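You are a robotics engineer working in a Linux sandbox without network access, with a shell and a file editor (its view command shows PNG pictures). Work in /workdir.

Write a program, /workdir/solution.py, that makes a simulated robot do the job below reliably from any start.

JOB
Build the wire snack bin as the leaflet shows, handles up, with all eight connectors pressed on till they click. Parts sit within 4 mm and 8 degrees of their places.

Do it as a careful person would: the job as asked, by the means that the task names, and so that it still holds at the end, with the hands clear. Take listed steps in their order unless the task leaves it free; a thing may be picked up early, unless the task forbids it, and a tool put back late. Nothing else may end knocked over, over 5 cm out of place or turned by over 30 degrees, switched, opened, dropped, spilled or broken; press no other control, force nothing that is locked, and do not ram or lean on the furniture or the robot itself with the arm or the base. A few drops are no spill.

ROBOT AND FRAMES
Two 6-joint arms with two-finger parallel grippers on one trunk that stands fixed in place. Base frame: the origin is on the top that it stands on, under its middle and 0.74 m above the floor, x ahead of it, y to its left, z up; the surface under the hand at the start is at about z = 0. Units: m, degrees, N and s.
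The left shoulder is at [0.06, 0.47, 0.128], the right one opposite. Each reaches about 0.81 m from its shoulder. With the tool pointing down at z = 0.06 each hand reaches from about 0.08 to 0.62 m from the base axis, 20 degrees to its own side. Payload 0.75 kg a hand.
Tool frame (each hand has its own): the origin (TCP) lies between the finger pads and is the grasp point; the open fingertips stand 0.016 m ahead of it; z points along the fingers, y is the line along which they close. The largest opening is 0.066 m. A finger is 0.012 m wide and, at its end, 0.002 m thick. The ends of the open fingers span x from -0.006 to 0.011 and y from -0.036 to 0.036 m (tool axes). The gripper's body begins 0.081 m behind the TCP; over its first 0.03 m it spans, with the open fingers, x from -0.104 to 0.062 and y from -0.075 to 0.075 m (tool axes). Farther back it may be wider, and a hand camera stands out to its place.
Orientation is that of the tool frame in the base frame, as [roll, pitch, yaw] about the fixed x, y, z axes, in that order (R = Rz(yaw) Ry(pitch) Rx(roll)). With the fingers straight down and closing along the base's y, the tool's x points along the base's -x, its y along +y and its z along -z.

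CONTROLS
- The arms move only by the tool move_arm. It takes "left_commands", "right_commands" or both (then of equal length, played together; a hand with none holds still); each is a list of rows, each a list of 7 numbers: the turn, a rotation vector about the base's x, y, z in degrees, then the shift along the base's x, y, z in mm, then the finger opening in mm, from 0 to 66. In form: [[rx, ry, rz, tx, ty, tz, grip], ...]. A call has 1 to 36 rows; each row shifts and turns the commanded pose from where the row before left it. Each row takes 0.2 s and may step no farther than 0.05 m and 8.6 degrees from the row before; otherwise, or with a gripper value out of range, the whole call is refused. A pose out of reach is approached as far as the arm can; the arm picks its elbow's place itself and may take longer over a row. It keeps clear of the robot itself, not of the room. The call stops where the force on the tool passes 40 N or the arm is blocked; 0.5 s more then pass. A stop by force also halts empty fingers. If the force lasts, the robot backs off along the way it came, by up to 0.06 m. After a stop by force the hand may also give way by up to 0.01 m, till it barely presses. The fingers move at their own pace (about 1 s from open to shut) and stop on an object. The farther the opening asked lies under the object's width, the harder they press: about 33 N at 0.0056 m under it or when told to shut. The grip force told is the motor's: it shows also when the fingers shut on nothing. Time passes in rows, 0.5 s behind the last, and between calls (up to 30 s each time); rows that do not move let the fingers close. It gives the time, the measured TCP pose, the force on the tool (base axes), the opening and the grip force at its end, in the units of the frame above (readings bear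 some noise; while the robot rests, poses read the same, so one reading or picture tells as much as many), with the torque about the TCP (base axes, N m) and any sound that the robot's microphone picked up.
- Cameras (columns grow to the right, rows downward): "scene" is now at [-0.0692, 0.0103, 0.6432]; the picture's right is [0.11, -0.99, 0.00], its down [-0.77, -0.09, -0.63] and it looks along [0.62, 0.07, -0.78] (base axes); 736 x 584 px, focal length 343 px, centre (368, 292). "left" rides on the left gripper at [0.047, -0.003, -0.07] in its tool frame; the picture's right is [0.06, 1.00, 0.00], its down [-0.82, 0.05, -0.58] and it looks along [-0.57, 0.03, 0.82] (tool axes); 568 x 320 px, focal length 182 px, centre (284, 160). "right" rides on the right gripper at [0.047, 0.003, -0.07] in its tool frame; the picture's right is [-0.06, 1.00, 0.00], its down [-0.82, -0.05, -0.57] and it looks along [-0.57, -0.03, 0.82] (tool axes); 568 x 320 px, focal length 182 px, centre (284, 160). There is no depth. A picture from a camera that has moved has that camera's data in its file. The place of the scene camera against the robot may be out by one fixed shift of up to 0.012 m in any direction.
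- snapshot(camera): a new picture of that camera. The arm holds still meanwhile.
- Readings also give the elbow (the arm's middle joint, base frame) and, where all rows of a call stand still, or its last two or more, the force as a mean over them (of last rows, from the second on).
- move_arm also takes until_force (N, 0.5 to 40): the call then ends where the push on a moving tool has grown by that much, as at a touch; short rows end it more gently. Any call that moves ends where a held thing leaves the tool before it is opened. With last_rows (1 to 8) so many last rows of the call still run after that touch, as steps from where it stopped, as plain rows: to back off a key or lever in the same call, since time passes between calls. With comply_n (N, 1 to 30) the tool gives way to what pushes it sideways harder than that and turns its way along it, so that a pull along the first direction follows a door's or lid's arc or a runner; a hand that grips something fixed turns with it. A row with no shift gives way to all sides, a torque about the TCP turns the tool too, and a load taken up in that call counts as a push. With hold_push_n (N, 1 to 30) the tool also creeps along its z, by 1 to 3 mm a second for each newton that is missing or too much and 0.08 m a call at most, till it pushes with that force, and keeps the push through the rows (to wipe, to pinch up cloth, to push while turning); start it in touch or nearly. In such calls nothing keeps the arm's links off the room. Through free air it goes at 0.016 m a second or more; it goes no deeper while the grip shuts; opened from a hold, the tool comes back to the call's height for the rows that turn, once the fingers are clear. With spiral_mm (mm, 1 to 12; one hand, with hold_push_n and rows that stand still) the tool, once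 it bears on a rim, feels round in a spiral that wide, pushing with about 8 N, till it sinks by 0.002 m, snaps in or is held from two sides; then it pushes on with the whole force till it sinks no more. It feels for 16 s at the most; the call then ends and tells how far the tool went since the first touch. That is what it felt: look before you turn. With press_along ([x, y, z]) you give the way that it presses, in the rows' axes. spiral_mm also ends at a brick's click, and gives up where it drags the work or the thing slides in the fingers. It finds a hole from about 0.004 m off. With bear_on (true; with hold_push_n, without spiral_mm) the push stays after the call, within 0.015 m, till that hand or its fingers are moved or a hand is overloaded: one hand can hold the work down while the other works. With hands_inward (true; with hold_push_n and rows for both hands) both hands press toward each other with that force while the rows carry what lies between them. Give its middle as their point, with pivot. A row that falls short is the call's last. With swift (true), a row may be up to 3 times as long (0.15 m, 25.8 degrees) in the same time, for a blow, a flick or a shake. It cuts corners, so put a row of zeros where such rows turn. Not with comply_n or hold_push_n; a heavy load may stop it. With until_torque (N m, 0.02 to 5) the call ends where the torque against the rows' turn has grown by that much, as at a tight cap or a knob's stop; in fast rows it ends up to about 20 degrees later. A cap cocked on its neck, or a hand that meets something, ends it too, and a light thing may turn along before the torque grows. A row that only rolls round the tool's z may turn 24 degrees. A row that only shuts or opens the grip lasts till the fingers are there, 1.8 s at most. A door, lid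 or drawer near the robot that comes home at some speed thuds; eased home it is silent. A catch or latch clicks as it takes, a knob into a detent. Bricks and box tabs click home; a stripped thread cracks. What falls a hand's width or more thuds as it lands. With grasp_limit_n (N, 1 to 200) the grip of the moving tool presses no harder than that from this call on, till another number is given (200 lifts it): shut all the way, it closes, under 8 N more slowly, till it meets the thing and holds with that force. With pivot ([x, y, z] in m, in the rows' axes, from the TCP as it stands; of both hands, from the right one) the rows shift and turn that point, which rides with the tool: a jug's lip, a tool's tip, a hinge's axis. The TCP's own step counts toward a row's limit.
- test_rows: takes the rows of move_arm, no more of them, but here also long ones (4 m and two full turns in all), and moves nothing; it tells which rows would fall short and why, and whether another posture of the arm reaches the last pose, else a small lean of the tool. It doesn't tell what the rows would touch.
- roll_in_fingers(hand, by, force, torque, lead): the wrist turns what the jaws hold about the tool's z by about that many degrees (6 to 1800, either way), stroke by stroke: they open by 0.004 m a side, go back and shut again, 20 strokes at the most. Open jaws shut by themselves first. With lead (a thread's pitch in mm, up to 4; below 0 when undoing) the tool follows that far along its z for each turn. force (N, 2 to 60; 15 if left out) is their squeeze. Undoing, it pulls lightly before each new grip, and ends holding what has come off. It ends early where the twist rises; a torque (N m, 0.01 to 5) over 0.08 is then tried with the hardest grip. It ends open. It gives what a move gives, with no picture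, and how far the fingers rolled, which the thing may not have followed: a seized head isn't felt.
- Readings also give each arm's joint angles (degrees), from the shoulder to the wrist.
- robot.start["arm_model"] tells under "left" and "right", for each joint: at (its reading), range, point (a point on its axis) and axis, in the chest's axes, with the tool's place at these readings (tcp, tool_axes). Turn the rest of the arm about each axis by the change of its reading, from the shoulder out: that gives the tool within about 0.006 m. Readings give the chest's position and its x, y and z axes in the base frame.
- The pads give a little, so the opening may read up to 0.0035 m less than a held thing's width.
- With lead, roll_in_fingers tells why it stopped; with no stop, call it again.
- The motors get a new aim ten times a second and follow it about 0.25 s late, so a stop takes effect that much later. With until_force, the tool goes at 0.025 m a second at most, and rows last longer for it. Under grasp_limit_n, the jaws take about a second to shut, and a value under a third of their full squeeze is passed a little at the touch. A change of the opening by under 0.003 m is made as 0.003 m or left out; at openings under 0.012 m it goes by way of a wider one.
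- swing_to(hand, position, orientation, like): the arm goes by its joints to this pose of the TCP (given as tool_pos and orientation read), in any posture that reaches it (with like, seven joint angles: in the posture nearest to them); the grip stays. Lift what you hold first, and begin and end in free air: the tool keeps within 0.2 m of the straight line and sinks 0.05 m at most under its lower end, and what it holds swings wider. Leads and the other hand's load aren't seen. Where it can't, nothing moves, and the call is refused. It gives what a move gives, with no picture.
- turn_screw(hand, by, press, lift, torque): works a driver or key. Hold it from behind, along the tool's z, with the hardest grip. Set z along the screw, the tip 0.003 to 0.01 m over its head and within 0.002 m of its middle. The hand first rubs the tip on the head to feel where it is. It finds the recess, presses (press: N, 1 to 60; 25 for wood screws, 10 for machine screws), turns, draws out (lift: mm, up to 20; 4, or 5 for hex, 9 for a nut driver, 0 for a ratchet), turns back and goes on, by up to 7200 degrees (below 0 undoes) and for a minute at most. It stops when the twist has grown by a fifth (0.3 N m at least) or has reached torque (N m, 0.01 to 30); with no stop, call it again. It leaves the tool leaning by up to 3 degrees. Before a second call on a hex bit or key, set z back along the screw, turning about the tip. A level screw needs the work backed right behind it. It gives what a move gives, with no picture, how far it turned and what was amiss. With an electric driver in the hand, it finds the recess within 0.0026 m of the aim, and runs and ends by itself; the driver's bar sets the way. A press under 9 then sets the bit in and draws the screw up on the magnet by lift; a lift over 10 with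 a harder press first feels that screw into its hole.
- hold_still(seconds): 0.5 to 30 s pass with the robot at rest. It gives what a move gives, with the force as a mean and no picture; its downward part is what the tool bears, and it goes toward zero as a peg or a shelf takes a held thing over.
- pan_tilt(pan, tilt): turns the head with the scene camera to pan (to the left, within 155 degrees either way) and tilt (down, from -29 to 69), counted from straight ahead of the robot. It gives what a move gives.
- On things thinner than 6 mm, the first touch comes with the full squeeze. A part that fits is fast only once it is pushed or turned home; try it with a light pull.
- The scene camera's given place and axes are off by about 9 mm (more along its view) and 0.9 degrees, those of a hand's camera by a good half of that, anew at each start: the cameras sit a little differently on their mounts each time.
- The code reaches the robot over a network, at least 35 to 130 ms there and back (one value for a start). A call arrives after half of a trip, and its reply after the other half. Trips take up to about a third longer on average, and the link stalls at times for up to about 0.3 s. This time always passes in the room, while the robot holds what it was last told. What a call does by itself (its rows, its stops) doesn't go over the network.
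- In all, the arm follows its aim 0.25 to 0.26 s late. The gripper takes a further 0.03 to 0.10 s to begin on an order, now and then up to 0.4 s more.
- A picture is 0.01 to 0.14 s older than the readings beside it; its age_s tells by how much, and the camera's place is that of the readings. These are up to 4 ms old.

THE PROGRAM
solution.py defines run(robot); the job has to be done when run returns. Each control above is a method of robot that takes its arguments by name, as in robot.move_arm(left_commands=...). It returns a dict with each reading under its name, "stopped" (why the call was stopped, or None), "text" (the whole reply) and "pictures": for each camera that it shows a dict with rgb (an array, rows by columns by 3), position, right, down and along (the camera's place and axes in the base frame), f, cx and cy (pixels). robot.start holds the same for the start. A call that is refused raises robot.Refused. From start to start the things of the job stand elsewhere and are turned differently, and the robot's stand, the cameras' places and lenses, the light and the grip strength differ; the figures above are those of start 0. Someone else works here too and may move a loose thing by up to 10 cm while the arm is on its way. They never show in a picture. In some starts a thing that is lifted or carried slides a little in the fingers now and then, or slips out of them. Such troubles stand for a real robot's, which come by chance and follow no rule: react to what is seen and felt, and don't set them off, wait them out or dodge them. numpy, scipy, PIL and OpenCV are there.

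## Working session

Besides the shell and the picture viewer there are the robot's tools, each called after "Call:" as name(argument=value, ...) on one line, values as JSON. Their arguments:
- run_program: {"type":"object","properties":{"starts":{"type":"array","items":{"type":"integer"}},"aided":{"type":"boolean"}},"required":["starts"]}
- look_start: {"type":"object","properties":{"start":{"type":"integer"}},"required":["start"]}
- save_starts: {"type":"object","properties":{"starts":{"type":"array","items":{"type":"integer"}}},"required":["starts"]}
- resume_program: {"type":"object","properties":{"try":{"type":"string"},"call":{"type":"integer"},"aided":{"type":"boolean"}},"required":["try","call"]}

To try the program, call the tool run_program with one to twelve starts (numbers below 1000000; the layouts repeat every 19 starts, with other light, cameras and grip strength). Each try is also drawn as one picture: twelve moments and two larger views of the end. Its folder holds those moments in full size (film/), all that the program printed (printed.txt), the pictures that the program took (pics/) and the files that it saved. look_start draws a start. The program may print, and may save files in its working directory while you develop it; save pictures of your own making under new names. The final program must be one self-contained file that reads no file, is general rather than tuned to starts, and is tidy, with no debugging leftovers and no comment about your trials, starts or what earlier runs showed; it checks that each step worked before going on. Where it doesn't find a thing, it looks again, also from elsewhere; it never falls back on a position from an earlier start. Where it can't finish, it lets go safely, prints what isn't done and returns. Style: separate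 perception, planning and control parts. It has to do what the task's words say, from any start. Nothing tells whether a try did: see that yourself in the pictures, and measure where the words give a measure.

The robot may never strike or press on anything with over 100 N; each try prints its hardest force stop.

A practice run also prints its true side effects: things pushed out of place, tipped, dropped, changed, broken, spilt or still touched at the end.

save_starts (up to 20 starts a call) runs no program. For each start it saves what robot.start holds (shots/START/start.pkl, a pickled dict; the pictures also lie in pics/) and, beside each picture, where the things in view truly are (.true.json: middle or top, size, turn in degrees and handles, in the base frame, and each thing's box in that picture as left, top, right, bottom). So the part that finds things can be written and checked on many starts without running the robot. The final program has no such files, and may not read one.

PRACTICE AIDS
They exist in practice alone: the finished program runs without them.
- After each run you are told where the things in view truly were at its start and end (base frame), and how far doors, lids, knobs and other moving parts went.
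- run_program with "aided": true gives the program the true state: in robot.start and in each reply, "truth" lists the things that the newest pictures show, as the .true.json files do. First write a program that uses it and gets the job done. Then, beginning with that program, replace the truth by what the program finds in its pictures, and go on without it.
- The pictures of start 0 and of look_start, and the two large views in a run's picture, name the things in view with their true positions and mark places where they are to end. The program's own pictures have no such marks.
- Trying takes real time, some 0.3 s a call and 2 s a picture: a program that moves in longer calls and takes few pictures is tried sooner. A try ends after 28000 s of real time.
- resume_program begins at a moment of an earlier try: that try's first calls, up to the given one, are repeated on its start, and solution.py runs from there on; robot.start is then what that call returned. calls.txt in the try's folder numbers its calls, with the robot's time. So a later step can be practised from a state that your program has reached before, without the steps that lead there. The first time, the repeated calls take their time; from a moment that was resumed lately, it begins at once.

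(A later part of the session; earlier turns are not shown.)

```bash
cd /workdir; cat src/50_planning.py
```

```text
# ---------------------------------------------------------------------------
# Planning
# ---------------------------------------------------------------------------

PARKED = np.array([0, -10, 85, 0, 100, 0]) * DEG


def block(T, size, rounding=0.0):
    """An obstacle standing on the pose T: a box whose upright edges may be rounded."""
    return T @ shift(z=size[2] / 2), np.array(size) / 2 - [rounding, rounding, 0], rounding


def part_blocks(kind, T):
    if kind.slots:
        return [block(T, (kind.length, kind.length, kind.height), RADIUS)]
    handle = [block(T, (0.07, 2 * WIRE, kind.height + kind.handle))] if kind.handle else []
    return [block(T, (kind.length, 2 * WIRE, kind.height))] + handle


def part_balls(kind, T):
    if kind.slots:
        points, radius = np.array([[0, 0, kind.height / 2]]), RADIUS + 0.004
    else:
        along = np.linspace(-0.5, 0.5, 9) * (kind.length - 0.012)
        points, radius = grid(along, 0, np.linspace(0.006, kind.height - 0.006, 5)), 0.007
        points = np.vstack([points, grid(span(0.026, 0.013), 0, kind.height + kind.handle - 0.006)])
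    return np.c_[place(T, points), np.full(len(points), radius)]


def hand_balls(opening, load=None):
    """The hand, and the part that it holds (posed in the tool frame), as balls."""
    rows = [*both_fingers(FINGER_BALLS, opening), BODY_BALLS + [0, 0, 0, 0.003]]
    return np.vstack(rows + ([part_balls(load.kind, load.pose)] if load else []))


def arm_balls(arm, q, hand):
    """Centres (for each posture) and radii of the balls of a hand and of its arm."""
    _, points, axes = arm.chain(q)
    root, elbow, wrist = np.moveaxis(points[..., 1:4, :], -2, 0)
    links = [elbow + share * (wrist - elbow) for share in (0, 0.2, 0.4, 0.6, 0.8)]
    links += [root + share * (elbow - root) for share in (0.4, 0.7)]
    links.append(wrist - 0.068 * axes[..., 3, :] + arm.housing * axes[..., 4, :])
    return (np.concatenate([place(arm.tool(q), hand[:, :3]), np.stack(links, -2)], -2),
            np.r_[hand[:, 3], np.full(len(links), 0.045)])


@dataclass
class Obstacles:
    blocks: list
    balls: tuple = (np.zeros((0, 3)), np.zeros(0))  # of the other arm
    table: bool = True

    def clearance(self, centres, radii):
        """For each set of balls, how far the nearest is from any obstacle (up to 6 cm)."""
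        least = np.minimum(centres[..., 2] - radii if self.table else np.inf,
                           np.full(centres.shape[:-1], 0.06))
        radii = np.broadcast_to(radii, least.shape)
        for T, half, rounding in self.blocks:
            near = norm(centres - T[:3, 3]) - radii < norm(half) + rounding + 0.06
            out = abs((centres[near] - T[:3, 3]) @ T[:3, :3]) - half
            beside = norm(np.maximum(out[:, :2], 0)) + np.minimum(out[:, :2].max(1), 0) - rounding
            distance = (np.hypot(np.maximum(beside, 0), np.maximum(out[:, 2], 0))
                        + np.minimum(np.maximum(beside, out[:, 2]), 0))
            least[near] = np.minimum(least[near], distance - radii[near])
        if len(self.balls[1]):
            apart = cdist(centres.reshape(-1, 3), self.balls[0]) - self.balls[1]
            least = np.minimum(least, apart.min(1).reshape(least.shape) - radii)
        return least.min(-1)


class Room:
    """What is known of the table. Built parts are posed in the frame of the floor panel."""

    def __init__(self):
        self.floor = self.leaflet = self.tray = self.rack = None
        self.rack_known = False
        self.touched = False  # the bin, since the floor panel was last seen
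        self.loose = []
        self.built = {}

    @property
    def surveyed(self):
        return all(T is not None for T in (self.floor, self.leaflet, self.tray, self.rack))

    def fitted(self, kind):
        return [seat[1] for seat in self.built if seat[0] is kind]

    def bare_seats(self):
        """The seats that are still empty, in the leaflet's order."""
        return [(kind, index) for kind, indices in STEPS for index in indices
                if (kind, index) not in self.built]

    def at_hand(self, kind):
        return [part for part in self.loose if part.kind is kind]

    def missing(self, kind):
        """How many parts of a kind are neither fitted nor known to lie anywhere."""
        return sum(seat[0] is kind for seat in self.bare_seats()) - len(self.at_hand(kind))

    def walls_at(self, corner):
        return [self.built[(LONG, SHORT)[wall % 2], wall] for wall in (corner, (corner - 1) % 4)]

    def grounded(self, spots):
        """Spots on the table, raised to the tray's floor or the floor panel where they lie on those."""
        for T, half in (self.tray, np.array(TRAY[:2]) / 2), (self.floor, STUDS[0, :2]):
            spots[(abs(place(inv(T), spots)[:, :2]) < half).all(1), 2] = TRAY_FLOOR
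        return spots

    def tray_spots(self):
        """Places in and around the connector tray where a loose connector may stand."""
        spots = grid(np.arange(-0.34, 0.18, 0.003), span(0.26, 0.003), 0) + self.tray[:3, 3]
        taken = Obstacles(self.fixtures()[1:2] + self.bin(self.floor)[:1], table=False)
        return self.grounded(spots[taken.clearance(spots[:, None], np.zeros(1)) > 0.01])

    def stray_spots(self, centre):
        """Places around a point where a connector may have fallen."""
        spots = self.grounded(grid(span(0.14, 0.0035), span(0.14, 0.0035), 0) + [*centre[:2], 0])
        known = [b for part in self.loose for b in part_blocks(part.kind, part.pose)]
        taken = Obstacles(known + self.fixtures()[1:2] + self.bin(self.floor)[5:], table=False)
        return spots[taken.clearance(spots[:, None] + RADIUS * UP, np.zeros(1)) > 0.012]

    def fixtures(self):
        board = self.leaflet @ pose(turn(1, -LEAFLET_LEAN), (LEAFLET[0] / 2, 0, 0))
        return [block(board @ shift(x=-0.06), (0.12, LEAFLET[1], LEAFLET[2] / np.cos(LEAFLET_LEAN))),
                block(self.leaflet, (*LEAFLET[:2], 0.01)), block(self.tray, (*TRAY[:2], 0.008)),
                block(self.rack, (*TRAY[:2], 0.022 if self.rack_known else 0.145))]

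    def around_bin(self, skip=()):
        return self.fixtures() + [b for part in self.loose if part not in skip
                                  for b in part_blocks(part.kind, part.pose)]

    def bin(self, floor, skip=()):
        blocks = [block(floor, (*2 * (STUDS[0, :2] + RADIUS), DISC_HEIGHT), RADIUS)]
        blocks += [block(floor @ shift(*stud), (0.01, 0.01, STUD_HEIGHT)) for stud in STUDS]
        return blocks + [b for part in self.built.values() if part not in skip
                         for b in part_blocks(part.kind, floor @ part.pose)]

    def blocks(self, skip=()):
        return self.around_bin(skip) + self.bin(self.floor, skip)


def strain(arm, poses, hand, obstacles, least=0.002, roomy=0.012):
    """Joint angles for tool poses, and a cost that grows near obstacles and joint limits."""
    q, room = arm.joints(poses)
    cost = np.full(room.shape, np.inf)
    reached = room > 3 * DEG
    if reached.any():
        clear = obstacles.clearance(*arm_balls(arm, q[reached], hand))
        cost[reached] = np.where(clear < least, np.inf,
                                 3 * np.clip(1 - clear / roomy, 0, 1) ** 2
                                 + 3 * np.clip(1 - room[reached] / (25 * DEG), 0, 1) ** 2)
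    return q, cost


def route(arm, start, goal, hand, obstacles, margin=0.02):
    """Postures to pass through, straight in joint space, or None."""
    ends = obstacles.clearance(*arm_balls(arm, np.array([start, goal]), hand))

    def asides(q):
        raised, room = arm.joints(pose(t=np.outer([0.04, 0.08, 0.14], UP)) @ arm.tool(q), q)
        drawn = q - np.outer([12, 25, 40], [0, DEG, 0, 0, 0, 0])
        return [q, *raised[room > 3 * DEG], *drawn, np.r_[q[0], PARKED[1:]]]

    def stepped(vias):
        legs = [np.linspace(a, b, 2 + int(abs(b - a).max() / (2 * DEG)))
                for a, b in zip([start] + vias, vias + [goal])]
        return np.vstack(legs)

    options = [[a, b] for a, b in product(asides(start), asides(goal))]
    options.sort(key=lambda vias: abs(np.diff([start, *vias, goal], axis=0)).max(1).sum())
    for vias in options:
        path = stepped(vias)
        centres, radii = arm_balls(arm, path, hand)
        gone = np.r_[0, np.cumsum(norm(np.diff(centres[:, 0], axis=0)))]
        needed = np.minimum(margin, np.minimum(ends[0] + 0.2 * gone,
                                               ends[1] + 0.2 * (gone[-1] - gone)) - 0.002)
        if (obstacles.clearance(centres, radii) >= needed).all():
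            return [q for q in vias if q is not start and q is not goal] + [goal]
    return None


def bearing(arm, points):
    out = points - arm.shoulder
    return np.arctan2(out[..., 1], out[..., 0])


def viewpoints(arm, target, distances, rolls):
    """Tool poses whose camera has the target just past the fingertips, and their lines of sight."""
    heading, tilt, roll, distance = grid(bearing(arm, target) + span(90, 15) * DEG,
                                         np.arange(-20, 71, 10) * DEG, rolls, distances).T
    R = pointing(heading, tilt) @ turn(2, roll)
    mount = arm.mount()
    sights = distance[:, None] * (R @ mount[:3, :3] @ np.array([0, -0.29, 0.957]))
    return pose(R, target - sights - R @ mount[:3, 3]), sights


@dataclass
class Wish:
    """From where a picture is best taken."""
    distances: tuple
    steepness: tuple  # least and most degrees below the level
    rolls: tuple = (0,)
    face: np.ndarray = None  # the normal of a panel that should be seen squarely


def fresh_view(arm, target, wish, hand, obstacles, taken):
    """A posture for a picture of the target that differs from the postures already taken."""
    farthest = max(wish.distances)
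    poses, sights = viewpoints(arm, target, [*wish.distances, *farthest + np.array([0.05, 0.1, 0.18])],
                               wish.rolls)
    down = np.arcsin(-sights[:, 2] / norm(sights)) / DEG
    poses, sights, down = (values[down > 15] for values in (poses, sights, down))
    q, cost = strain(arm, poses, hand, obstacles, 0.04, 0.06)
    cost += (0.2 * (abs(q[:, 3]) + abs(q[:, 5])) - 2 * np.sin(down * DEG)
             + 50 * np.maximum(norm(sights) - farthest, 0) + 0.3 * abs(down - down.clip(*wish.steepness)))
    if wish.face is not None:
        cost -= 12 * np.minimum(abs(sights @ wish.face) / norm(sights), 0.65)
    if taken:
        weights = [3, 2, 2, 1, 1, 0.5]
        cost -= 3 * np.minimum(cdist(q * weights, np.array(taken) * weights).min(1), 1.5)
    return q[cost.argmin()] if np.isfinite(cost).any() else None


def connector_grips(kind, step=7.5):
    """Tool poses in a connector's frame, and how little each is liked."""
    heading, tilt, back = grid(np.arange(0, 360, step) * DEG, np.arange(12, 61, 8) * DEG,
                               [0, 0.005]).T
    grips = (pose(pointing(heading, tilt), (kind.height - 0.009) * UP)
             @ pose(t=np.outer(back, -UP)) @ shift(x=-0.002))
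    return grips, abs(tilt / DEG - 18) / 20 + 60 * back + 0.3 * np.sin(2 * heading) ** 2


def twist(q):
    """Pressing with a rolled forearm loads its weakest joint."""
    return 0.5 * abs(np.sin(q[..., 3]))


def plan_connector(arm, parts, seat, room, other):
    """The loose connector to fetch for a seat and the grip on it; None if none works."""
    kind = parts[0].kind
    grips, cost = connector_grips(kind)
    seated = (seat @ kind.turns)[:, None] @ grips
    hand = hand_balls(kind.opening)
    obstacles = Obstacles(room.blocks(), other)
    q, placing = strain(arm, seated, hand_balls(0.042), obstacles, roomy=0.006)
    placing += twist(q) + strain(arm, hover_of(kind) @ seated, hand, obstacles)[1]
    cost = cost + placing.min(0)
    usable = np.flatnonzero(np.isfinite(cost))
    best, choice = np.inf, None
    for part in parts if len(usable) else ():
        obstacles = Obstacles(room.blocks([part]), other)
        held = part.pose @ grips[usable]
        total = cost[usable] + sum(share * strain(arm, T, hand, obstacles)[1] for share, T in (
            (1.0, held), (0.3, held @ kind.backed), (0.3, shift(z=0.05) @ held)))
        if total.min() < best:
            best, choice = total.min(), (part, grips[usable[total.argmin()]])
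    return choice


def plan_righting(arm, part, room, other):
    """A move that stands a fallen connector up, or else lays it where the next move can.

    Gives the connector's pose as the grip takes it to be, the grip, and its pose afterward; or None."""
    kind, headings = part.kind, np.arange(0, 360, 15) * DEG
    pitch, flip, back = grid(np.arange(0, 360, 10) * DEG, [0, np.pi], [0.007, 0.011]).T
    grips = pose(turn(1, pitch) @ turn(2, flip), kind.height / 2 * UP) @ flat(-0.002, 0, 0, -back)
    hand, obstacles = hand_balls(kind.opening), Obstacles(room.blocks([part]), other)

    def costs(poses):
        held = poses[:, None] @ grips
        return sum(share * strain(arm, T, hand, obstacles, roomy=0.006)[1] for share, T in (
            (1.0, held), (0.3, held @ kind.backed), (0.3, shift(z=0.04) @ held)))

    spots = room.grounded(grid(np.arange(0.3, 0.56, 0.025), np.arange(0.1, 0.53, 0.025), 0))
    rim = abs((abs(place(inv(room.tray), spots)[:, :2]) - np.array(TRAY[:2]) / 2).max(1))
    free = Obstacles(obstacles.blocks[:2] + obstacles.blocks[3:], table=False).clearance(
        spots[:, None], np.zeros(1))
    ease = np.minimum(free, rim + 0.025) - 0.1 * abs(norm(spots - arm.shoulder) - 0.38)
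    spots = spots[np.argsort(-ease)[:6:2], None]
    standing, lying = (np.vstack(resting(kind, spots, headings, tip)) for tip in (0, 90))
    axis = part.pose[:3, 2]
    now = resting(kind, np.zeros(3), np.arctan2(axis[1:2], axis[:1]) if part.tip == 90 else headings,
                  part.tip)
    now = shift(*part.middle - Part(kind, now[0]).middle) @ now
    take, stand, lay = costs(now), costs(standing), costs(lying)
    put = np.vstack([stand, lay + 3 + (lay + stand.min(0)).min(1, keepdims=True)])
    total = take.min(0) + put.min(0) + 200 * back
    if not np.isfinite(total).any():
        return None
    best = total.argmin()
    return now[take[:, best].argmin()], grips[best], np.vstack([standing, lying])[put[:, best].argmin()]


def easiest_turn(arm, load, seat, obstacles):
    """Of the turns in which a held part fits a seat, the one that suits the arm; None if none does."""
    tools = seat @ load.kind.turns @ inv(load.pose)
    q, room = arm.joints(tools)
    room = np.minimum(room, arm.joints(seat @ hover_of(load.kind) @ inv(seat) @ tools)[1])
    clear = obstacles.clearance(*arm_balls(arm, q, hand_balls(load.kind.opening - 0.008)))
    ease = np.minimum(room / (25 * DEG), (clear + 0.003) / 0.012)
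    if ease.max() < 0:
        return None
    return load.kind.turns[np.argmax(np.where(ease < 0, -np.inf, np.minimum(ease, 1) - 0.3 * twist(q)))]


def hover_of(kind):
    """In the frame of a seat: where its part waits. A short wall slides in from outside."""
    return shift(0, 0.022 * (kind is SHORT), 0.04)


def panel_grips(kind, alongs, heading, tilts):
    """Tool poses on a panel's top edge, in the panel's frame."""
    along, tilt = grid(alongs, tilts * DEG).T
    return pose(pointing(heading, tilt), grid(along, 0, kind.height - 0.012))


def placing_grips(kind):
    """The left hand's grips on a panel, and how little each is liked."""
    grips = panel_grips(kind, np.linspace(0, kind.length / 2 - 0.02, 4), np.pi, np.arange(10, 60, 8))
    return grips, 25 * grips[:, 0, 3] + np.maximum(np.pi - lean_of(grips) - 25 * DEG, 0) / (30 * DEG)


@dataclass
class Relay:
    """How a panel gets from the rack into the left hand."""
    part: Part
    station: np.ndarray  # the panel's pose when it changes hands
    grips: dict  # of each hand, in the panel's frame


def panel_strain(arm, panels, grips, obstacles):
    """For each pose of a panel and each grip on it, the cost of coming in and holding it."""
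    held, hand = panels[:, None] @ grips, hand_balls(LONG.opening)
    q, cost = strain(arm, held, hand, obstacles, 0.006, 0.03)
    return cost + 0.5 * twist(q) + 0.5 * strain(arm, held @ LONG.backed, hand, obstacles, 0.006, 0.03)[1]


def plan_panel(giver, taker, parts, seat, room):
    """The relay for one of the loose panels, or None."""
    kind = parts[0].kind
    gives = panel_grips(kind, [0.014 - kind.length / 2], 0, np.arange(27.5, 66, 7.5))
    gives = np.vstack([gives, gives[:3] @ flat(0, 0, np.pi)])  # upside down it leaves more room
    takes, dislike = placing_grips(kind)
    hand, everything = hand_balls(kind.opening), Obstacles(room.blocks())
    hovering = (seat @ hover_of(kind) @ kind.turns)[:, None] @ takes
    placing = (panel_strain(taker, seat @ kind.turns, takes, everything) + dislike
               + 0.5 * strain(taker, hovering, hand, everything)[1])
    picking = np.vstack([panel_strain(giver, part.pose @ kind.turns, gives,
                                      Obstacles(room.blocks([part]))) for part in parts])
    x, y, yaw, z = grid([0.36, 0.42, 0.48], [-0.14, -0.08, -0.02, 0.04, 0.1],
                        np.arange(60, 121, 15) * DEG, [0.17, 0.21]).T
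    stations, balls = flat(x, y, yaw, z), part_balls(kind, np.eye(4))
    stations = stations[everything.clearance(place(stations, balls[:, :3]), balls[:, 3]) > 0.025]
    apart = np.array([np.minimum(*(Obstacles([], (place(give, hand[:, :3]), hand[:, 3]), False)
                                   .clearance(place(T, hand[:, :3]), hand[:, 3])
                                   for T in (takes, takes @ kind.backed))) for give in gives])
    total = ((0.5 * panel_strain(giver, stations, gives, everything) + picking.min(0))[:, :, None]
             + (0.5 * panel_strain(taker, stations, takes, everything) + placing.min(0))[:, None]
             + np.where(apart < 0.015, np.inf, 40 * np.maximum(0.04 - apart, 0)))
    if not np.isfinite(total).any():
        return None
    station, give, take = np.unravel_index(total.argmin(), total.shape)
    part, spin = divmod(picking[:, give].argmin(), 2)
    parts[part].pose = parts[part].pose @ kind.turns[spin]
    return Relay(parts[part], stations[station], {giver.side: gives[give], taker.side: takes[take]})


def centred(kind, held):
    """A part's pose in the tool frame once the pads have pushed it, and laid a panel flat, between them."""
    normal = np.sign(held[1, 1]) * held[:3, 1]
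    T = held.copy() if kind.slots else pose(rotation(np.cross(normal, [0, 1, 0]))) @ held
    T[1, 3] = 0
    return T


def stands_in_feet(wall):
    """Whether both lower corners of a wall are down in the slots."""
    corners = place(wall.pose, grid([-0.5, 0.5], 0, 0) * wall.kind.length)
    return corners[:, 2].max() < wall.kind.seat + 0.007


def top_entry(room, corner):
    """Where a top connector best meets two walls as they stand; its centre post has to miss both."""
    seat = seat_of(TOP, corner)
    entry = seat.copy()
    for wall in room.walls_at(corner):
        outward = -(inv(wall.pose) @ seat @ shift(z=TOP.engaged))[1, 3]
        entry[:2, 3] += wall.pose[:2, 1] * max(outward, 0.5 * outward)
    return entry


def footprint(floors):
    points = np.vstack([np.linspace(STUDS[i - 1], STUDS[i], 7)[1:] for i in range(4)])
    return place(floors, points + 0.005 * UP), np.full(len(points), RADIUS)


def grips_on(kind, coarse=False):
    """The left hand's grips on a part as it sits in the bin, and how little each is liked."""
    if not kind.slots:
        grips, dislike = placing_grips(kind)
        return np.vstack(kind.turns[:, None] @ grips), np.tile(dislike, 2)
    grips, dislike = connector_grips(kind, 45 if coarse else 7.5)
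    rows = np.arange(len(grips)).reshape(-1, 7, 2)
    rows = rows[1::2, 1:, 1] if coarse and kind is TOP else rows[:, 1::2, 0] if coarse else rows[..., 0]
    return grips[rows.ravel()], dislike[rows.ravel()]


@cache
def free_grips(kind, index):
    """Those of the coarse grips on a seated part that keep clear of the parts fitted before it."""
    grips, dislike = grips_on(kind, coarse=True)
    room = Room()
    for seat in takewhile(lambda seat: seat[0] is not kind, room.bare_seats()):
        room.built[seat] = Part(seat[0], seat_of(*seat))
    hand, tools = hand_balls(kind.opening - 0.006), seat_of(kind, index) @ grips
    clear = np.minimum(*(Obstacles(room.bin(np.eye(4))).clearance(place(T, hand[:, :3]), hand[:, 3])
                         for T in (tools, tools @ kind.backed)))
    free = clear > (0.002 if kind.slots else 0.006)
    return grips[free], dislike[free]


def fitting_costs(arm, floors, room, seats):
    """How awkward each seat is for the arm to get at, with the floor panel at each of these poses."""
    leaflet, costs = Obstacles(room.fixtures()[:1]), []
    hand = np.array([[0, 0, -0.1, 0.05], [0, 0, -0.16, 0.043], [0, 0, -0.2, 0.048]])
    for kind, index in seats:
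        grips, dislike = free_grips(kind, index)
        tools = (floors @ seat_of(kind, index))[:, None] @ grips
        cost = np.maximum(*(strain(arm, T @ tools, hand, leaflet, roomy=0.025)[1]
                            for T in (np.eye(4), shift(z=0.04))))
        costs.append(np.minimum((cost + dislike).min(1), 8))
    return np.array(costs)


def site_cost(arm, floors, room):
    """How awkward the rest of the job is, above all its next step, at each of these sites."""
    seats = room.bare_seats()
    costs = fitting_costs(arm, floors, room, seats)
    due = [kind is seats[0][0] for kind, _ in seats]
    return costs.max(0) + 0.2 * costs.sum(0) + costs[due].max(0)


def plan_hold(arm, parts, way, room, other):
    """One of these fitted parts and a grip on it that can follow the floor panel's way, or None."""
    around, best, choice = Obstacles(room.around_bin(), other), 6, None
    for part in parts:
        grips, dislike = grips_on(part.kind)
        hand = hand_balls(part.kind.opening)
        free = Obstacles(room.bin(np.eye(4), [part])[1:]).clearance(
            place(part.pose @ grips, hand[:, :3]), hand[:, 3]) > 0.005
        held = way[::5, None] @ part.pose @ grips
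        q, costs = strain(arm, np.concatenate([held, held[[0, -1]] @ part.kind.backed]), hand, around,
                          0.005)
        smooth = abs(np.diff(q[:len(held)], axis=0)).max((0, 2), initial=0) < 60 * DEG
        costs = np.where(free & smooth, dislike + costs.max(0), np.inf)
        if costs.min() < best:
            best, choice = costs.min(), (part, grips[costs.argmin()])
    return choice


def clear_way(around, start, move, extent, needed):
    """Poses of the floor panel along a move (x, y, yaw), or its first part, past all obstacles."""
    share = np.linspace(0, 1, 21)[:, None]
    for shifting, turning, bulge in (1, 1, 0), (2, 0.5, 0), (0.5, 2, 0), (1, 1, 0.16):
        whole, part = (flat(*(start + move * s ** [shifting, shifting, turning]
                              + bulge * s * (1 - s) * [1, -1, 0]).T) for s in (share, extent * share))
        if around.clearance(*footprint(whole)).min() >= needed:
            return part
    return None


def plan_drag(arm, room, other):
    """A fitted part, a grip on it and the floor panel's way to a better site; None if there is none."""
    around = Obstacles(room.around_bin(), table=False)
    x, y, yaw = *room.floor[:2, 3], yaw_of(room.floor)
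    moves = grid(span(0.18, 0.009), span(0.216, 0.009), span(105, 7.5) * DEG)
    moves = moves[x + moves[:, 0] > room.leaflet[0, 3] + 0.18]
    floors = flat(*(moves + [x, y, yaw]).T)
    clear = around.clearance(*footprint(floors))
    seats = np.array([seat_of(*seat)[:3, 3] for seat in room.bare_seats()])
    far = norm(place(floors, seats) - arm.shoulder).max(1) + np.where(clear < 0.008, np.inf, 0)
    rows = np.argsort(far)[:min(3300, np.isfinite(far).sum())]
    rows = np.r_[rows[:200], rows[200:900:3], rows[900::12]]
    moves = moves[rows]
    cost = (site_cost(arm, floors[rows], room) + 40 * np.maximum(0.02 - clear[rows], 0)
            + 0.1 * abs(moves[:, 2]))
    better = np.flatnonzero(cost < site_cost(arm, room.floor[None], room)[0] - 0.5)
    needed = min(0.008, around.clearance(*footprint(room.floor[None]))[0] - 0.002)
    parts = [part for part in room.built.values() if part.kind is not FOOT or not room.fitted(LONG)]
    tries = Counter()  # for each turn, so that the search does not dwell on one that cannot be made
    for extent, k in product((1, 0.5), better[np.argsort(cost[better])]):
        if tries[extent, moves[k, 2]] < 4:
            way = clear_way(around, np.array([x, y, yaw]), moves[k], extent, needed)
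            tries[extent, moves[k, 2]] += way is not None
            choice = way is not None and plan_hold(arm, parts, way, room, other)
            if choice:
                return *choice, way
    return None
```

```bash
cd /workdir; sed -n 1,300p src/70_job.py
```

```text
# ---------------------------------------------------------------------------
# The job
# ---------------------------------------------------------------------------

# How much a turn (rad) and a shift (m) about and along x, y and z matter when a hand closes in.
FINE_WEIGHTS = np.array([0.07, 0.07, 0.05, 1, 1, 0.4])
PANEL_WEIGHTS = np.array([0.08, 0.08, 0.1, 1, 1, 0.4])
AWKWARD = 3.6  # a seat that costs more than this is brought nearer first
SETBACKS = 10


class Builder:
    """The left hand fits every part; the right hand passes it the panels and watches."""

    def __init__(self, robot):
        self.robot, self.room = robot, Room()
        self.left, self.right = Hand(robot, "left"), Hand(robot, "right")
        self.eyes = Eyes(robot, (self.left, self.right), self.room)
        self.uncalibrated = [self.right, self.left]
        self.begun = None  # the seat that a part was last brought to
        self.lost_at = None  # where a part last slipped out of a hand
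        self.relay = None  # of the panel that is on its way
        self.sited = False  # whether the floor panel lies where the arm works best
        self.doubts = []

    # -- getting about

    def other(self, hand):
        return self.right if hand is self.left else self.left

    def other_balls(self, hand):
        other = self.other(hand)
        return arm_balls(other.arm, other.q, other.balls)

    def obstacles(self, hand):
        room, blocks = self.room, self.room.blocks()
        if self.begun in room.bare_seats() and not self.left.load:
            blocks += part_blocks(self.begun[0], room.floor @ seat_of(*self.begun))
        return Obstacles(blocks, self.other_balls(hand))

    def travel(self, hand, q, margin=0.025):
        def way():
            return (route(hand.arm, hand.q, q, hand.balls, self.obstacles(hand), margin)
                    or route(hand.arm, hand.q, q, hand.balls, self.obstacles(hand), margin / 2))

        vias = way()
        if not vias and q is not PARKED and not self.other(hand).load:
            self.park(self.other(hand))
            vias = way()
        if not vias:
            raise Trouble("no free way for the %s arm" % hand.side)
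        if not hand.follow([q for via in vias for q in (via, via)]):
            raise Trouble("the %s arm was stopped on its way" % hand.side)

    def reach(self, hand, T):
        q, room = hand.arm.joints(T)
        if room < 0:
            raise OutOfReach("out of the %s arm's reach" % hand.side)
        self.travel(hand, q)

    def park(self, hand):
        if abs(hand.q - PARKED).max() > 5 * DEG:
            self.travel(hand, PARKED)

    def settle(self, hand, target, point, drops, weights=FINE_WEIGHTS):
        """Comes down on a pose through these heights over it, as downward steps end most exactly."""
        for drop in drops:
            hand.nudge(shift(z=drop) @ target, point + drop * UP, weights)

    # -- looking around

    def raise_hands(self):
        for hand in self.left, self.right:
            steps = np.arange(0, 60, 2) * DEG
            lifts = hand.q - np.outer(steps, [0, 1, 0, 0, 0, 0])
            lifts[:, 2] += np.minimum(steps, max(60 * DEG - hand.q[2], 0))
            high = lifts[np.argmax(hand.arm.tool(lifts)[:, 2, 3] > 0.33)]
            hand.follow([high, high, np.r_[0, high[1:]], PARKED])

    def survey(self):
        """Finds out where everything is, and at first how the arms and cameras truly stand."""
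        self.look_over_table()
        if self.uncalibrated:
            for hand in self.uncalibrated[:]:
                self.calibrate(hand)
                self.uncalibrated.remove(hand)
                self.park(hand)
            self.look_over_table()
        else:
            self.find_floor(self.left, self.right)
            self.park(self.left)
        if any(not kind.slots for kind, _ in self.room.bare_seats()):
            self.find_panels()
        self.park(self.right)
        if self.room.bare_seats():
            self.find_connectors()

    def look_over_table(self):
        for head in None, (0, 52), (15, 45), (-15, 45):
            if head:
                self.robot.pan_tilt(pan=head[0], tilt=head[1])
            view = self.eyes.snap("scene")
            found = self.eyes.sight_floor(view, rough=self.room.floor is None) or bool(self.room.built)
            self.eyes.sight_fixtures(view)
            if found and self.room.surveyed:
                return
        raise Trouble("the floor panel, the trays or the leaflet are not to be seen")

    def look(self, hand, target, wish, taken):
        """A picture of the target from a posture unlike those taken before."""
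        if not hand.load:
            hand.opening = WIDEST
        q = fresh_view(hand.arm, target, wish, hand.balls, self.obstacles(hand), taken)
        if q is None:
            raise Trouble("no place to look from")
        taken.append(q)
        self.travel(hand, q, 0.04)
        return self.eyes.snap(hand.side)

    def calibrate(self, hand):
        taken, good = [], 0
        for _ in range(12):
            wish = Wish((0.2, 0.26, 0.32), (38, 90), (0, -70 * DEG, 70 * DEG) if good > 1 else (0,))
            view = self.look(hand, self.room.floor[:3, 3], wish, taken)
            self.eyes.sight_fingers(view)
            good += self.eyes.sight_floor(view, rough=good < 3)
            if good == 6:
                return
        if good < 4:
            raise Trouble("the %s camera does not make out the floor panel" % hand.side)

    def find_floor(self, *hands):
        wish = Wish((0.2, 0.26, 0.32), (40, 90))
        for hand in hands:
            taken = []
            for _ in range(4):
                if self.eyes.sight_floor(self.look(hand, self.room.floor[:3, 3], wish, taken)):
                    return
        raise Trouble("the floor panel is not to be seen")

    def find_connectors(self):
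        room, views, taken, wish = self.room, [], [], Wish((0.22, 0.28), (40, 62))
        for x, y in (0.03, 0), (-0.14, 0), (-0.05, 0), (-0.1, -0.1), (-0.1, 0.1), (0.05, 0):
            views.append(self.look(self.left, room.tray[:3, 3] + [x, y, 0], wish, taken))
            if len(views) > 2:
                self.eyes.sight_connectors(views)
                if not room.missing(FOOT) + room.missing(TOP):
                    return

    def find_panels(self):
        room, views, taken, wish = self.room, [], [], Wish((0.2, 0.26), (25, 70))
        room.rack_known = False
        for _ in range(5):
            views.append(self.look(self.right, room.rack[:3, 3] + 0.07 * UP, wish, taken))
            if len(views) > 1:
                self.eyes.sight_panels(views)
                if not room.missing(LONG) + room.missing(SHORT):
                    break
        room.rack_known = True

    def watch(self, kind, seat, taken):
        """A picture of a seat from the right hand."""
        wish = Wish((0.2, 0.25, 0.3, 0.36), (28, 60), face=None if kind.slots else seat[:3, 1])
        return self.look(self.right, np.r_[seat[:2, 3], 0.02 if kind is FOOT else 0.075], wish, taken)

    def view_bin(self, *views):
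        """These pictures, between one from the head and one from the left hand; all locate the bin."""
        views = [self.eyes.snap("scene"), *views, self.eyes.snap("left")]
        if not any([self.eyes.sight_floor(view) for view in views]):
            self.find_floor(self.right)
        return [self.eyes.posed(view) for view in views]

    # -- taking up and putting down

    def take(self, hand, part, grip, fitted=False):
        """From its waiting pose the hand moves in on a part and shuts."""
        target = part.pose @ grip
        if not (hand.glide(target @ shift(z=-0.025))
                and hand.glide(shift(z=0.005) @ target, until_force=15)):
            raise Trouble("the %s hand met something on its way in" % hand.side)
        self.settle(hand, target, target[:3, 3], (0.002, 0))
        hand.tare()
        hand.grip(0)
        home = None if fitted else part.pose if part.home is None else part.home
        hand.load = Part(part.kind, centred(part.kind, inv(hand.tool) @ part.pose), home)
        self.room.touched |= fitted
        if not hand.holds:
            raise Trouble("the grip missed the %s" % part.kind.name)

    def lift(self, hand, height):
        hand.glide(shift(z=height) @ hand.tool)
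        if not hand.holds:
            raise Trouble("the %s slipped out" % hand.load.kind.name)

    def let_go(self, hand):
        """Opens the hand and draws it back; gives the part as it was left."""
        part, slipped = Part(hand.load.kind, hand.tool @ hand.load.pose), not hand.holds
        hand.load, self.lost_at = None, part.middle if slipped else self.lost_at
        hand.grip(part.kind.opening)
        hand.glide(hand.tool @ part.kind.backed)
        return part

    def lower(self, hand, seat, entry, lowest):
        """Brings the held part down from over its seat; gives the height at which it stops."""
        kind, grip = hand.load.kind, inv(hand.load.pose)
        if not hand.glide(shift(z=kind.engaged + 0.011) @ entry @ grip):
            raise OutOfReach("the %s hand cannot lower the %s" % (hand.side, kind.name))
        self.settle(hand, entry @ grip, entry[:3, 3], kind.engaged + np.array([0.008, 0.004]),
                    FINE_WEIGHTS if kind.slots else PANEL_WEIGHTS)
        hand.tare()
        return self.sink(hand, seat, entry, lowest)

    def sink(self, hand, seat, entry, lowest):
        """Lets the held part down in small steps, first toward `entry`, till it bears or is so low."""
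        kind, grip, waits = hand.load.kind, inv(hand.load.pose), 4
        weights = FINE_WEIGHTS if kind.slots else PANEL_WEIGHTS
        for _ in range(24):
            height = (hand.tool @ hand.load.pose)[2, 3] - seat[2, 3]
            if hand.borne > (7 if height > 0.004 else 3.5) or height < lowest:
                break
            goal = entry if height > kind.engaged - 0.007 else seat
            wait = (waits > 0 and height > kind.engaged - 0.002
                    and norm((weights * hand.miss(goal @ grip, goal[:3, 3]))[:5]) > 0.0015)
            waits -= wait
            self.settle(hand, goal @ grip, goal[:3, 3], [height - (0.0005 if wait else 0.004)], weights)
        return height

    def set_down(self, hand, spot):
        self.reach(hand, shift(z=0.04) @ spot @ inv(hand.load.pose))
        self.lower(hand, spot, spot, -0.005)
        hand.relax()
        return self.let_go(hand)

    def put_back(self, hand):
        """Returns the held part to where it was taken from."""
        if hand is self.left and not hand.load.kind.slots:
            self.hand_over(hand)
            hand = self.right
        home = hand.load.home
        spin = easiest_turn(hand.arm, hand.load, home, Obstacles(self.room.fixtures()[:1]))
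        if spin is None:
            raise Trouble("the %s cannot be put back" % hand.load.kind.name)
        self.room.loose.append(self.set_down(hand, home @ spin))

    # -- fallen connectors

    def find_stray(self, kind, centres):
        """Seeks a connector, however it lies, around each of these points in turn."""
        wish = Wish((0.2, 0.25), (35, 65))
        for centre in centres:
            taken = []
            views = [self.look(self.left, np.r_[centre[:2], 0], wish, taken) for _ in range(3)]
            part = self.eyes.sight_stray(views, kind, centre)
            if part:
                return part
        raise Trouble("no %s is to be seen" % kind.name)

    def retrieve(self, kind):
        """Finds a connector that is astray and, a quarter turn at a time, stands it up."""
        hand, room = self.left, self.room
        self.park(self.right)
        centres = [self.lost_at] if self.lost_at is not None else []
        centres += [room.floor[:3, 3], room.tray[:3, 3], *grid([0.36, 0.58], [0.28, 0.46, 0.05], 0)]
        for _ in range(5):
            part = self.find_stray(kind, centres)
            if not part.tip:
                return room.loose.append(part)
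            plan = plan_righting(hand.arm, part, room, self.other_balls(hand))
            if not plan:
                raise Trouble("the hand does not get at a fallen %s" % kind.name)
            (part.pose, grip, spot), hand.opening = plan, kind.opening
            self.reach(hand, part.pose @ grip @ kind.backed)
            self.take(hand, part, grip)
            self.lift(hand, 0.04)
            centres.insert(0, self.set_down(hand, spot).middle)
        raise Trouble("a %s does not stay upright" % kind.name)

    # -- fetching

    def fetch_connector(self, kind, seat):
        hand, room = self.left, self.room
        for _ in range(4):
            if not room.at_hand(kind):
                self.retrieve(kind)
            parts = room.at_hand(kind)
            plan = plan_connector(hand.arm, parts, seat, room, self.other_balls(hand))
            if not plan:
                raise OutOfReach("no grip suits the %s" % kind.name)
            part, grip = plan
            planned, hand.opening = part.pose, kind.opening
            self.reach(hand, planned @ grip @ kind.backed)
            if not self.eyes.sight_connector(self.eyes.snap(hand.side), part):
                self.find_connectors()
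            elif near(planned, part.pose, 5, 4):
                self.take(hand, part, grip)
                room.loose.remove(part)
                return self.lift(hand, 0.05)
        raise Trouble("no %s can be gripped" % kind.name)

    def fetch_panel(self, kind, seat):
```

```bash
cd /workdir; sed -n 300,600p src/70_job.py
```

```text
    def fetch_panel(self, kind, seat):
        """The right hand draws a panel out of the rack and passes it to the left."""
        hand, room = self.right, self.room
        self.park(self.left)
        parts = room.at_hand(kind)
        if not parts:
            raise Trouble("no %s is to be seen" % kind.name)
        self.relay = plan_panel(hand.arm, self.left.arm, parts, seat, room)
        if not self.relay:
            raise OutOfReach("no grips suit the %s" % kind.name)
        part, grip, hand.opening = self.relay.part, self.relay.grips[hand.side], kind.opening
        self.reach(hand, part.pose @ grip @ kind.backed)
        if not self.eyes.sight_panel([self.eyes.snap(hand.side), self.eyes.snap("scene")], part):
            raise Trouble("the %s is no longer in its place" % kind.name)
        self.take(hand, part, grip)
        room.loose.remove(part)
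        self.lift(hand, 0.04)
        self.hand_over(hand)

    def hand_over(self, giver):
        taker, load = self.other(giver), giver.load
        self.reach(giver, self.relay.station @ inv(load.pose))
        self.eyes.sight_held_panel([self.eyes.snap("scene")], giver)
        panel, grip = Part(load.kind, giver.tool @ load.pose, load.home), self.relay.grips[taker.side]
        taker.opening = load.kind.opening
        self.reach(taker, panel.pose @ grip @ load.kind.backed)
        self.take(taker, panel, grip)
        self.let_go(giver)
        self.park(giver)

    # -- fitting

    def line_up(self, index, taken):
        """Holds the part over its seat and measures both; gives the seat and the entry to it."""
        hand, room, eyes, kind = self.left, self.room, self.eyes, self.left.load.kind
        seat = seat_of(kind, index)
        for _ in range(3):
            floor, held = room.floor, hand.load.pose
            spin = easiest_turn(hand.arm, hand.load, floor @ seat, Obstacles(room.blocks()))
            if spin is None:
                raise OutOfReach("the hand cannot bring the %s to its seat" % kind.name)
            self.reach(hand, floor @ seat @ hover_of(kind) @ spin @ inv(held))
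            views = self.view_bin() if kind is FOOT else self.view_bin(self.watch(kind, floor @ seat, taken))
            if kind.slots:
                eyes.sight_held_connector(views[-1])
            elif not eyes.sight_held_panel(views, hand):
                continue
            if near(floor, room.floor, 3, 6) and near(held, hand.load.pose, 8, 10):
                break
        for wall in room.walls_at(index) if kind is TOP else ():
            eyes.sight_wall(views, wall)
        entry = top_entry(room, index) if kind is TOP else seat
        return room.floor @ seat @ spin, room.floor @ entry @ spin

    def bring_in(self, index):
        """Lowers the held part till it has caught in its seat, and gives that seat."""
        hand, kind, taken = self.left, self.left.load.kind, []
        self.begun = kind, index
        for _ in range(4):
            seat, entry = self.line_up(index, taken)
            hand.clicked, self.room.touched = False, True
            height = self.lower(hand, seat, entry, kind.tight)
            if height < kind.caught and hand.holds:
                return seat
            hand.relax()
            self.lift(hand, kind.engaged + 0.014 - height)
        raise Trouble("the %s does not go into its seat" % kind.name)

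    def square(self, seat):
        """Moves a fitted top connector to a place in the bin; its long wall leans along with it."""
        hand, grip = self.left, inv(self.left.load.pose)
        seat = (self.room.floor @ seat)[:3, 3]
        for _ in range(4):
            top = hand.tool @ hand.load.pose
            if norm(top[:2, 3] - seat[:2]) < 0.001 and top[2, 3] < seat[2] + 0.0012:
                break
            goal = pose(top[:3, :3], np.minimum(seat, [np.inf, np.inf, top[2, 3] - 0.0005]))
            hand.nudge(goal @ grip, goal[:3, 3], FINE_WEIGHTS)

    def find_in_seat(self, kind, index):
        """The part that sits in or on a seat, as measured; None if there is none."""
        part, taken = Part(kind, seat_of(kind, index)), [self.right.q]
        sight = self.eyes.sight_seated if kind.slots else self.eyes.sight_wall
        view = self.eyes.snap("right")
        for looks_left in 2, 1, 0:
            if sight(self.view_bin(view), part):
                return part
            if looks_left:
                view = self.watch(kind, self.room.floor @ part.pose, taken)
        return None

    def grip_again(self, parts):
        """Takes hold of the handiest of these parts of the bin, and gives that one."""
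        hand, room = self.left, self.room
        self.park(self.right)
        plan = plan_hold(hand.arm, parts, room.floor[None], room, self.other_balls(hand))
        if not plan or not self.take_fitted(*plan):
            raise Trouble("the %s cannot be gripped again" % parts[0].kind.name)
        return plan[0]

    def fit_connector(self, kind, corner, part):
        """Presses a connector on; says whether it clicked."""
        hand, room, seat = self.left, self.room, seat_of(kind, corner)
        if part:
            self.grip_again([part])
            hand.clicked, goal = False, room.floor @ seat
        else:
            self.fetch_connector(kind, room.floor @ seat)
            goal = self.bring_in(corner)
        hand.load.home = None
        for _ in range(3):
            if not hand.push(goal[:3, 3]):
                break
            self.sink(hand, goal, goal, kind.tight)
        if hand.clicked:
            room.built[kind, corner] = Part(kind, seat)
            if kind is TOP:
                self.square(inward(seat, 0.001))
        self.let_go(hand)
        return hand.clicked

    def fit_panel(self, kind, index, part):
        """Lets a panel down into the feet."""
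        hand, room = self.left, self.room
        if part:
            self.grip_again([part])
            hand.load.home = self.relay.part.pose
            self.lift(hand, 0.04)
        else:
            self.fetch_panel(kind, room.floor @ seat_of(kind, index))
        self.bring_in(index)
        hand.relax()
        self.let_go(hand)

    def fit(self, kind, index, part=None):
        """Works at a seat till it is filled, with a new part or with the one that sits on it."""
        for _ in range(4):
            if kind.slots:
                if self.fit_connector(kind, index, part):
                    return
            elif not (part and stands_in_feet(part)):
                self.fit_panel(kind, index, part)
            part = self.find_in_seat(kind, index)
            if not part:
                raise Trouble("the %s has not stayed on its seat" % kind.name)
            if not kind.slots and stands_in_feet(part):
                self.room.built[kind, index] = part
                return self.straighten(part, index)
        if not kind.slots or part.pose[2, 3] > kind.seat + 0.003:
            raise Trouble("the %s does not go home" % kind.name)
        self.room.built[kind, index] = part
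        self.doubts.append("a %s did not click" % kind.name)

    def straighten(self, wall, index):
        """Pinches a wall that leans where it would be if it stood upright."""
        if abs(wall.pose[2, 1]) > 2 * DEG:
            wall.pose = seat_of(wall.kind, index)
            self.grip_again([wall])
            self.let_go(self.left)

    def take_fitted(self, part, grip):
        """Takes hold of a part of the bin; says whether the bin was still where it had been."""
        hand, room, floor = self.left, self.room, self.room.floor
        hand.opening = part.kind.opening
        self.reach(hand, floor @ part.pose @ grip @ part.kind.backed)
        self.view_bin()
        if near(floor, room.floor, 3, 8):
            self.take(hand, Part(part.kind, room.floor @ part.pose), grip, fitted=True)
        return bool(hand.load)

    def right_wall(self, corners, lean, press):
        """Takes a leaning long wall by one of its tops, and moves that so far inward of its stud."""
        seats = {self.room.built[TOP, corner]: seat_of(TOP, corner) for corner in corners}
        for top, seat in seats.items():
            top.pose = inward(seat, -lean)
        self.square(inward(seats[self.grip_again(list(seats))], press))
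        self.let_go(self.left)

    def true_up(self):
        """Measures the top connectors, and rights a long wall that has come to lean with them."""
        room, lefts, rights = self.room, [], []
        presses = {(0, 1): 0.0015, (2, 3): 0.0015}  # each wall's corners, and how far to press it in
        for _ in range(7):
            self.park(self.right)
            self.look(self.left, room.floor[:3, 3] + 0.09 * UP, Wish((0.2, 0.25, 0.3), (45, 90)), lefts)
            views, sound = self.view_bin(self.watch(TOP, room.floor, rights)), 0
            for corners in presses:
                lean = self.eyes.sight_lean(views, corners)
                if lean is not None and not -0.003 < lean < 0.0022:
                    self.right_wall(corners, lean, presses[corners])
                    presses[corners] += 0.4 * lean
                    break
                sound += lean is not None
            if sound == 2:
                return
        self.doubts.append("a long wall may lean")

    def drag_floor(self):
        """Slides the bin, by a fitted part, to where the left hand works better; says whether it did."""
        hand, room = self.left, self.room
        plan = plan_drag(hand.arm, room, self.other_balls(hand))
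        if not plan:
            return False
        part, grip, way = plan
        if self.take_fitted(part, grip):
            grip = inv(room.floor) @ hand.tool
            for leg in np.array_split(way[1:], 4):
                hand.follow(hand.arm.joints(shift(z=0.001) @ leg @ grip, hand.q)[0])
            room.floor = levelled(hand.tool @ inv(grip))
            self.let_go(hand)
            self.view_bin()
        return True

    def next_seat(self):
        """The easiest seat of the step that is due, after bringing the bin within reach."""
        room = self.room
        seats = [seat for seat in room.bare_seats() if seat[0] is room.bare_seats()[0][0]]
        for drags_left in 3, 2, 1, 0:
            self.park(self.right)
            costs = fitting_costs(self.left.arm, room.floor[None], room, seats)[:, 0]
            if not room.built or not drags_left or self.sited and costs.min() < AWKWARD:
                break
            moved = self.drag_floor()
            self.sited = not moved or bool(room.fitted(LONG))
            if not moved:
                break
        return seats[costs.argmin()]

    # -- the whole

    def clear_hands(self):
        """Leaves both hands empty and parked, whatever they were in the middle of."""
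        if not self.room.surveyed:
            return
        for hand in self.left, self.right:
            load = hand.load
            if load and (not hand.holds or load.home is None or self.other(hand).load):
                self.let_go(hand)
            elif self.obstacles(hand).clearance(*arm_balls(hand.arm, hand.q, hand.balls)) < 0.02:
                hand.glide(shift(z=0.04) @ hand.tool if load else hand.tool @ shift(z=-0.04))
        for hand in self.left, self.right:
            if hand.load:
                self.put_back(hand)
        for hand in self.left, self.right:
            self.park(hand)

    def build(self):
        """Works through the steps; after a setback it empties its hands and looks at all anew."""
        self.raise_hands()
        for _ in range(SETBACKS):
            try:
                self.clear_hands()
                self.survey()
                if self.begun in self.room.bare_seats() and (part := self.find_in_seat(*self.begun)):
                    self.fit(*self.begun, part)
                while self.room.bare_seats():
                    self.fit(*self.next_seat())
                return self.true_up()
            except (Trouble, self.robot.Refused) as trouble:
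                print("Setback:", trouble)
                self.sited &= not isinstance(trouble, OutOfReach)
        self.doubts.append("the walls are not checked")


def run(robot):
    builder = Builder(robot)
    try:
        builder.build()
        builder.clear_hands()
    except (Trouble, robot.Refused) as trouble:
        print("Stopped:", trouble)
    undone = ["a %s is not fitted" % kind.name for kind, _ in builder.room.bare_seats()]
    print("Not done: " + "; ".join(undone + builder.doubts) if undone or builder.doubts
          else "The bin is built.")
```

```bash
cd /workdir; cat dev/build.sh dev/py dev/sub.py dev/brief.sh dev/seg.sh; cat dev/expd.py; cat /tmp/b5.py; cat dev/t_fing.py; ls /tmp/*.py /tmp/*.pkl | head -50
```

```text
#!/bin/bash
# build.sh            -> final solution.py
# build.sh dev/x.py   -> solution.py with the dev wrapper and an experiment
cd /workdir
python - "$@" <<'P'
import sys,glob
parts=[open(f).read().strip('\n') for f in sorted(glob.glob('src/*.py'))]
lib='\n\n\n'.join(parts)+'\n'
open('dev/lib.py','w').write(lib)
if sys.argv[1:]==['lib']: sys.exit()
if sys.argv[1:]: lib+='\n\n'+'\n\n'.join(open(f).read() for f in sys.argv[1:]+['dev/wrap.py'])
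open('solution.py','w').write(lib)
P
#!/bin/bash
PYTHONPATH=$PYTHONPATH:/workdir/dev exec python "$@"
def sub(f,*pairs):
    f='/workdir/'+f; s=open(f).read()
    for a,b in pairs:
        assert a in s,(f,a); s=s.replace(a,b)
    open(f,'w').write(s)
def between(f,a,b,new):
    f='/workdir/'+f; s=open(f).read(); i=s.index(a); j=s.index(b,i+1) if b else len(s); open(f,'w').write(s[:i]+new+s[j:])
#!/bin/bash
# one-screen digest of a try
grep -v '^      ' runs/$1/trace.txt | python -c "
import sys,re
out=[]
for l in sys.stdin:
    l=l.rstrip(); w=l.split()
    if not w: continue
    if 'TROUBLE' in l:
        if not out or 'TROUBLE' not in out[-1]: out.append('\n   '+l.strip()[:110]+'\n')
    elif w[0]=='!':
        out.append('<%s>'%('snap' if 'heard: snap' in l and len(l)<30 else l.strip()[2:90]))
    elif len(w)>1 and w[1].startswith('sight_'):
        if 'sight_lean' in l: out.append('lean='+w[-1])
        if ' False' in l: out.append('-'+w[1][6:]+(w[2] if '#' in w[2] else ''))
    elif len(w)>1 and w[1] in('fit','drag_floor','clear_hands','true_up','retrieve'): out.append('\n%s %s %s:'%(w[0],w[1][:4] if w[1][:3]!='fit' else w[2],w[4] if w[1][:3]=='fit' else ''))
    elif len(w)>1 and w[1] in('line_up','grip_again','right_wall','straighten','find_connectors','find_panels','find_floor','put_back','take','press'): out.append(w[1])
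    elif w[0]=='BIN': last=l
print(' '.join(out)); print(last if 'last' in dir() else '')
"
#!/bin/bash
# seg.sh RUN from to : trace lines between two call numbers
python - "$@" <<'Q'
import sys,re
r,a,b=sys.argv[1],int(sys.argv[2]),int(sys.argv[3]); n=0
for l in open(f'/workdir/runs/{r}/trace.txt'):
    m=re.match(r'[ !]*(\d+) ',l)
    if m: n=int(m[1])
    if a<=n<=b and 'checkpoint' not in l: print(re.sub(r' +',' ',re.sub(r'wall \d+ cpu.*','',l.rstrip()))[:int(sys.argv[4]) if len(sys.argv)>4 else 150])
Q
LIMIT=2300
from t_yaw import *
def variant(edge,flare,fedge):
    def slot_edges(kind, eye):
        model = [np.zeros((0, 10))]
        for angle, way in product(np.arange(4) * np.pi / 2, (-1, 1)):
            out, round_it, _ = turn(2, angle + way * WIRE / RADIUS).T
            sight = eye - RADIUS * out - np.mean(kind.slots) * UP
            if sight @ out > max(0.25 * norm(sight[:2]), 0.12 * norm(sight)):
                a, b = (RADIUS * out + z * UP for z in np.add(kind.slots, [0.002, -0.002]))
                model.append(line(a, b, edge if kind is FOOT else ANY_EDGE, way * round_it, 0.0015))
            if flare and kind is FOOT and eye[2] - kind.rim > 0.3 * norm(eye):
                a, b = np.array([[0.008, way * flare, kind.rim], [0.0165, way * flare, kind.rim]]) @ turn(2, angle).T
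                model.append(line(a, b, fedge, way * turn(2, angle)[:, 1], 0.002))
        return np.vstack(model)
    return slot_edges
if __name__=='__main__':
  C=[c for c in cases() if c[4]]; V=[mk(c[2],c[3]) for c in C]
  for args in (ANY_EDGE,0,0),(DARK_EDGE,.0044,DARK_EDGE),(ANY_EDGE,.0044,DARK_EDGE),(ANY_EDGE,.0044,ANY_EDGE),(ANY_EDGE,.0048,DARK_EDGE):
    lib.slot_edges=variant(*args); R=[]; rng=np.random.default_rng(0)
    for v,c in zip(V,C):
        T=c[5]; r=match_connector([v],FOOT,nudged(T,np.r_[0,0,rng.normal()*5*DEG,rng.normal(size=2)*.0015,0]),Eyes.STANDING,4)
        R.append((abs(wrap(yaw_of(r.pose)-yaw_of(T),np.pi/2))/DEG,r.share) if r else (np.nan,np.nan))
    R=np.array(R); print(args,np.isnan(R[:,0]).sum(),np.nanpercentile(R[:,0],[50,90,95,100]),np.nanpercentile(R[:,1],[0,5,50]))
from util import *
import re
rows=[]
for d in sorted(glob.glob('runs/017_*')+glob.glob('runs/02[0-9]_*')):
    if len(sys.argv)>1 and sys.argv[1] not in d: continue
    run=d.split('/')[-1]; L=runlog(run); V={e[2]:e[3] for e in L if e[1]=='view'}; T=open(d+'/trace.txt').read().split('\n'); corner=None
    for i,l in enumerate(T):
        m=re.match(r'(\d+) fit_connector (\w+) connector (\d)',l)
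        if m: corner=int(m[3]) if m[2]=='top' else None
        m=re.match(r' *\d+ sight_held_connector left#(\d+)',l)
        if m: idx=int(m[1])
        if re.match(r'\d+ press',l) and corner is not None and ' F [' in ''.join(T[i-3:i]):
            v=V[idx]; held=v['load']['left'][1]; top=inv(v['floor'])@v['tool']['left']@held
            spin=flat(0,0,np.round(yaw_of(top)/(np.pi/2))*np.pi/2); tool=seat_of(TOP,corner)@spin@inv(held)
            hb=hand_balls(.036); cl=[Obstacles(part_blocks(k,seat_of(k,w)),table=False).clearance(place(tool,hb[:,:3])[None],hb[:,3])[0]*1000 for k,w in (((LONG,SHORT)[w%2],w) for w in sorted((corner,(corner-1)%4),key=lambda w:w%2))]
            h=float([x for x in T[i-3:i] if ' F [' in x][-1].split(']')[0].split()[-1]); j=i+1; n=0
            while 'snap' not in T[j] and 'let_go' not in T[j]: j+=1; n+=1
            out=np.sign(seat_of(TOP,corner)[:2,3]); hd=tool[:2,2]*out
            rows.append((min(cl),run[:3]+run[-3:],corner,np.round(cl,1),round(np.arctan2(hd[1],hd[0])/DEG),round(180-lean_of(tool)/DEG),h,n)); corner=None
rows.sort(key=lambda r:r[0])
for r in rows[:22]: print(*r[1:])
print(np.percentile([r[0] for r in rows],[10,25,50,75]))
print('stalled',[r[1:] for r in rows if r[6]>3.5 and r[0]>rows[21][0]])
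/tmp/R.pkl
/tmp/a1.py
/tmp/a2.py
/tmp/a3.py
/tmp/a4.py
/tmp/a5.py
/tmp/a6.py
/tmp/a7.py
/tmp/b1.py
/tmp/b2.py
/tmp/b3.py
/tmp/b4.py
/tmp/b5.py
/tmp/cases.pkl
/tmp/e1.py
/tmp/e10.py
/tmp/e11.py
/tmp/e12.py
/tmp/e2.py
/tmp/e3.py
/tmp/e4.py
/tmp/e5.py
/tmp/e6.py
/tmp/e7.py
/tmp/e8.py
/tmp/e9.py
/tmp/f45.py
/tmp/f45b.py
/tmp/f45c.py
/tmp/g.py
/tmp/held.pkl
/tmp/loose.pkl
/tmp/p.py
/tmp/s.py
/tmp/site0.pkl
/tmp/site1.pkl
/tmp/site10.pkl
/tmp/site11.pkl
/tmp/site12.pkl
/tmp/site13.pkl
/tmp/site14.pkl
/tmp/site15.pkl
/tmp/site16.pkl
/tmp/site17.pkl
/tmp/site18.pkl
/tmp/site2.pkl
/tmp/site3.pkl
/tmp/site4.pkl
/tmp/site5.pkl
/tmp/site6.pkl
```

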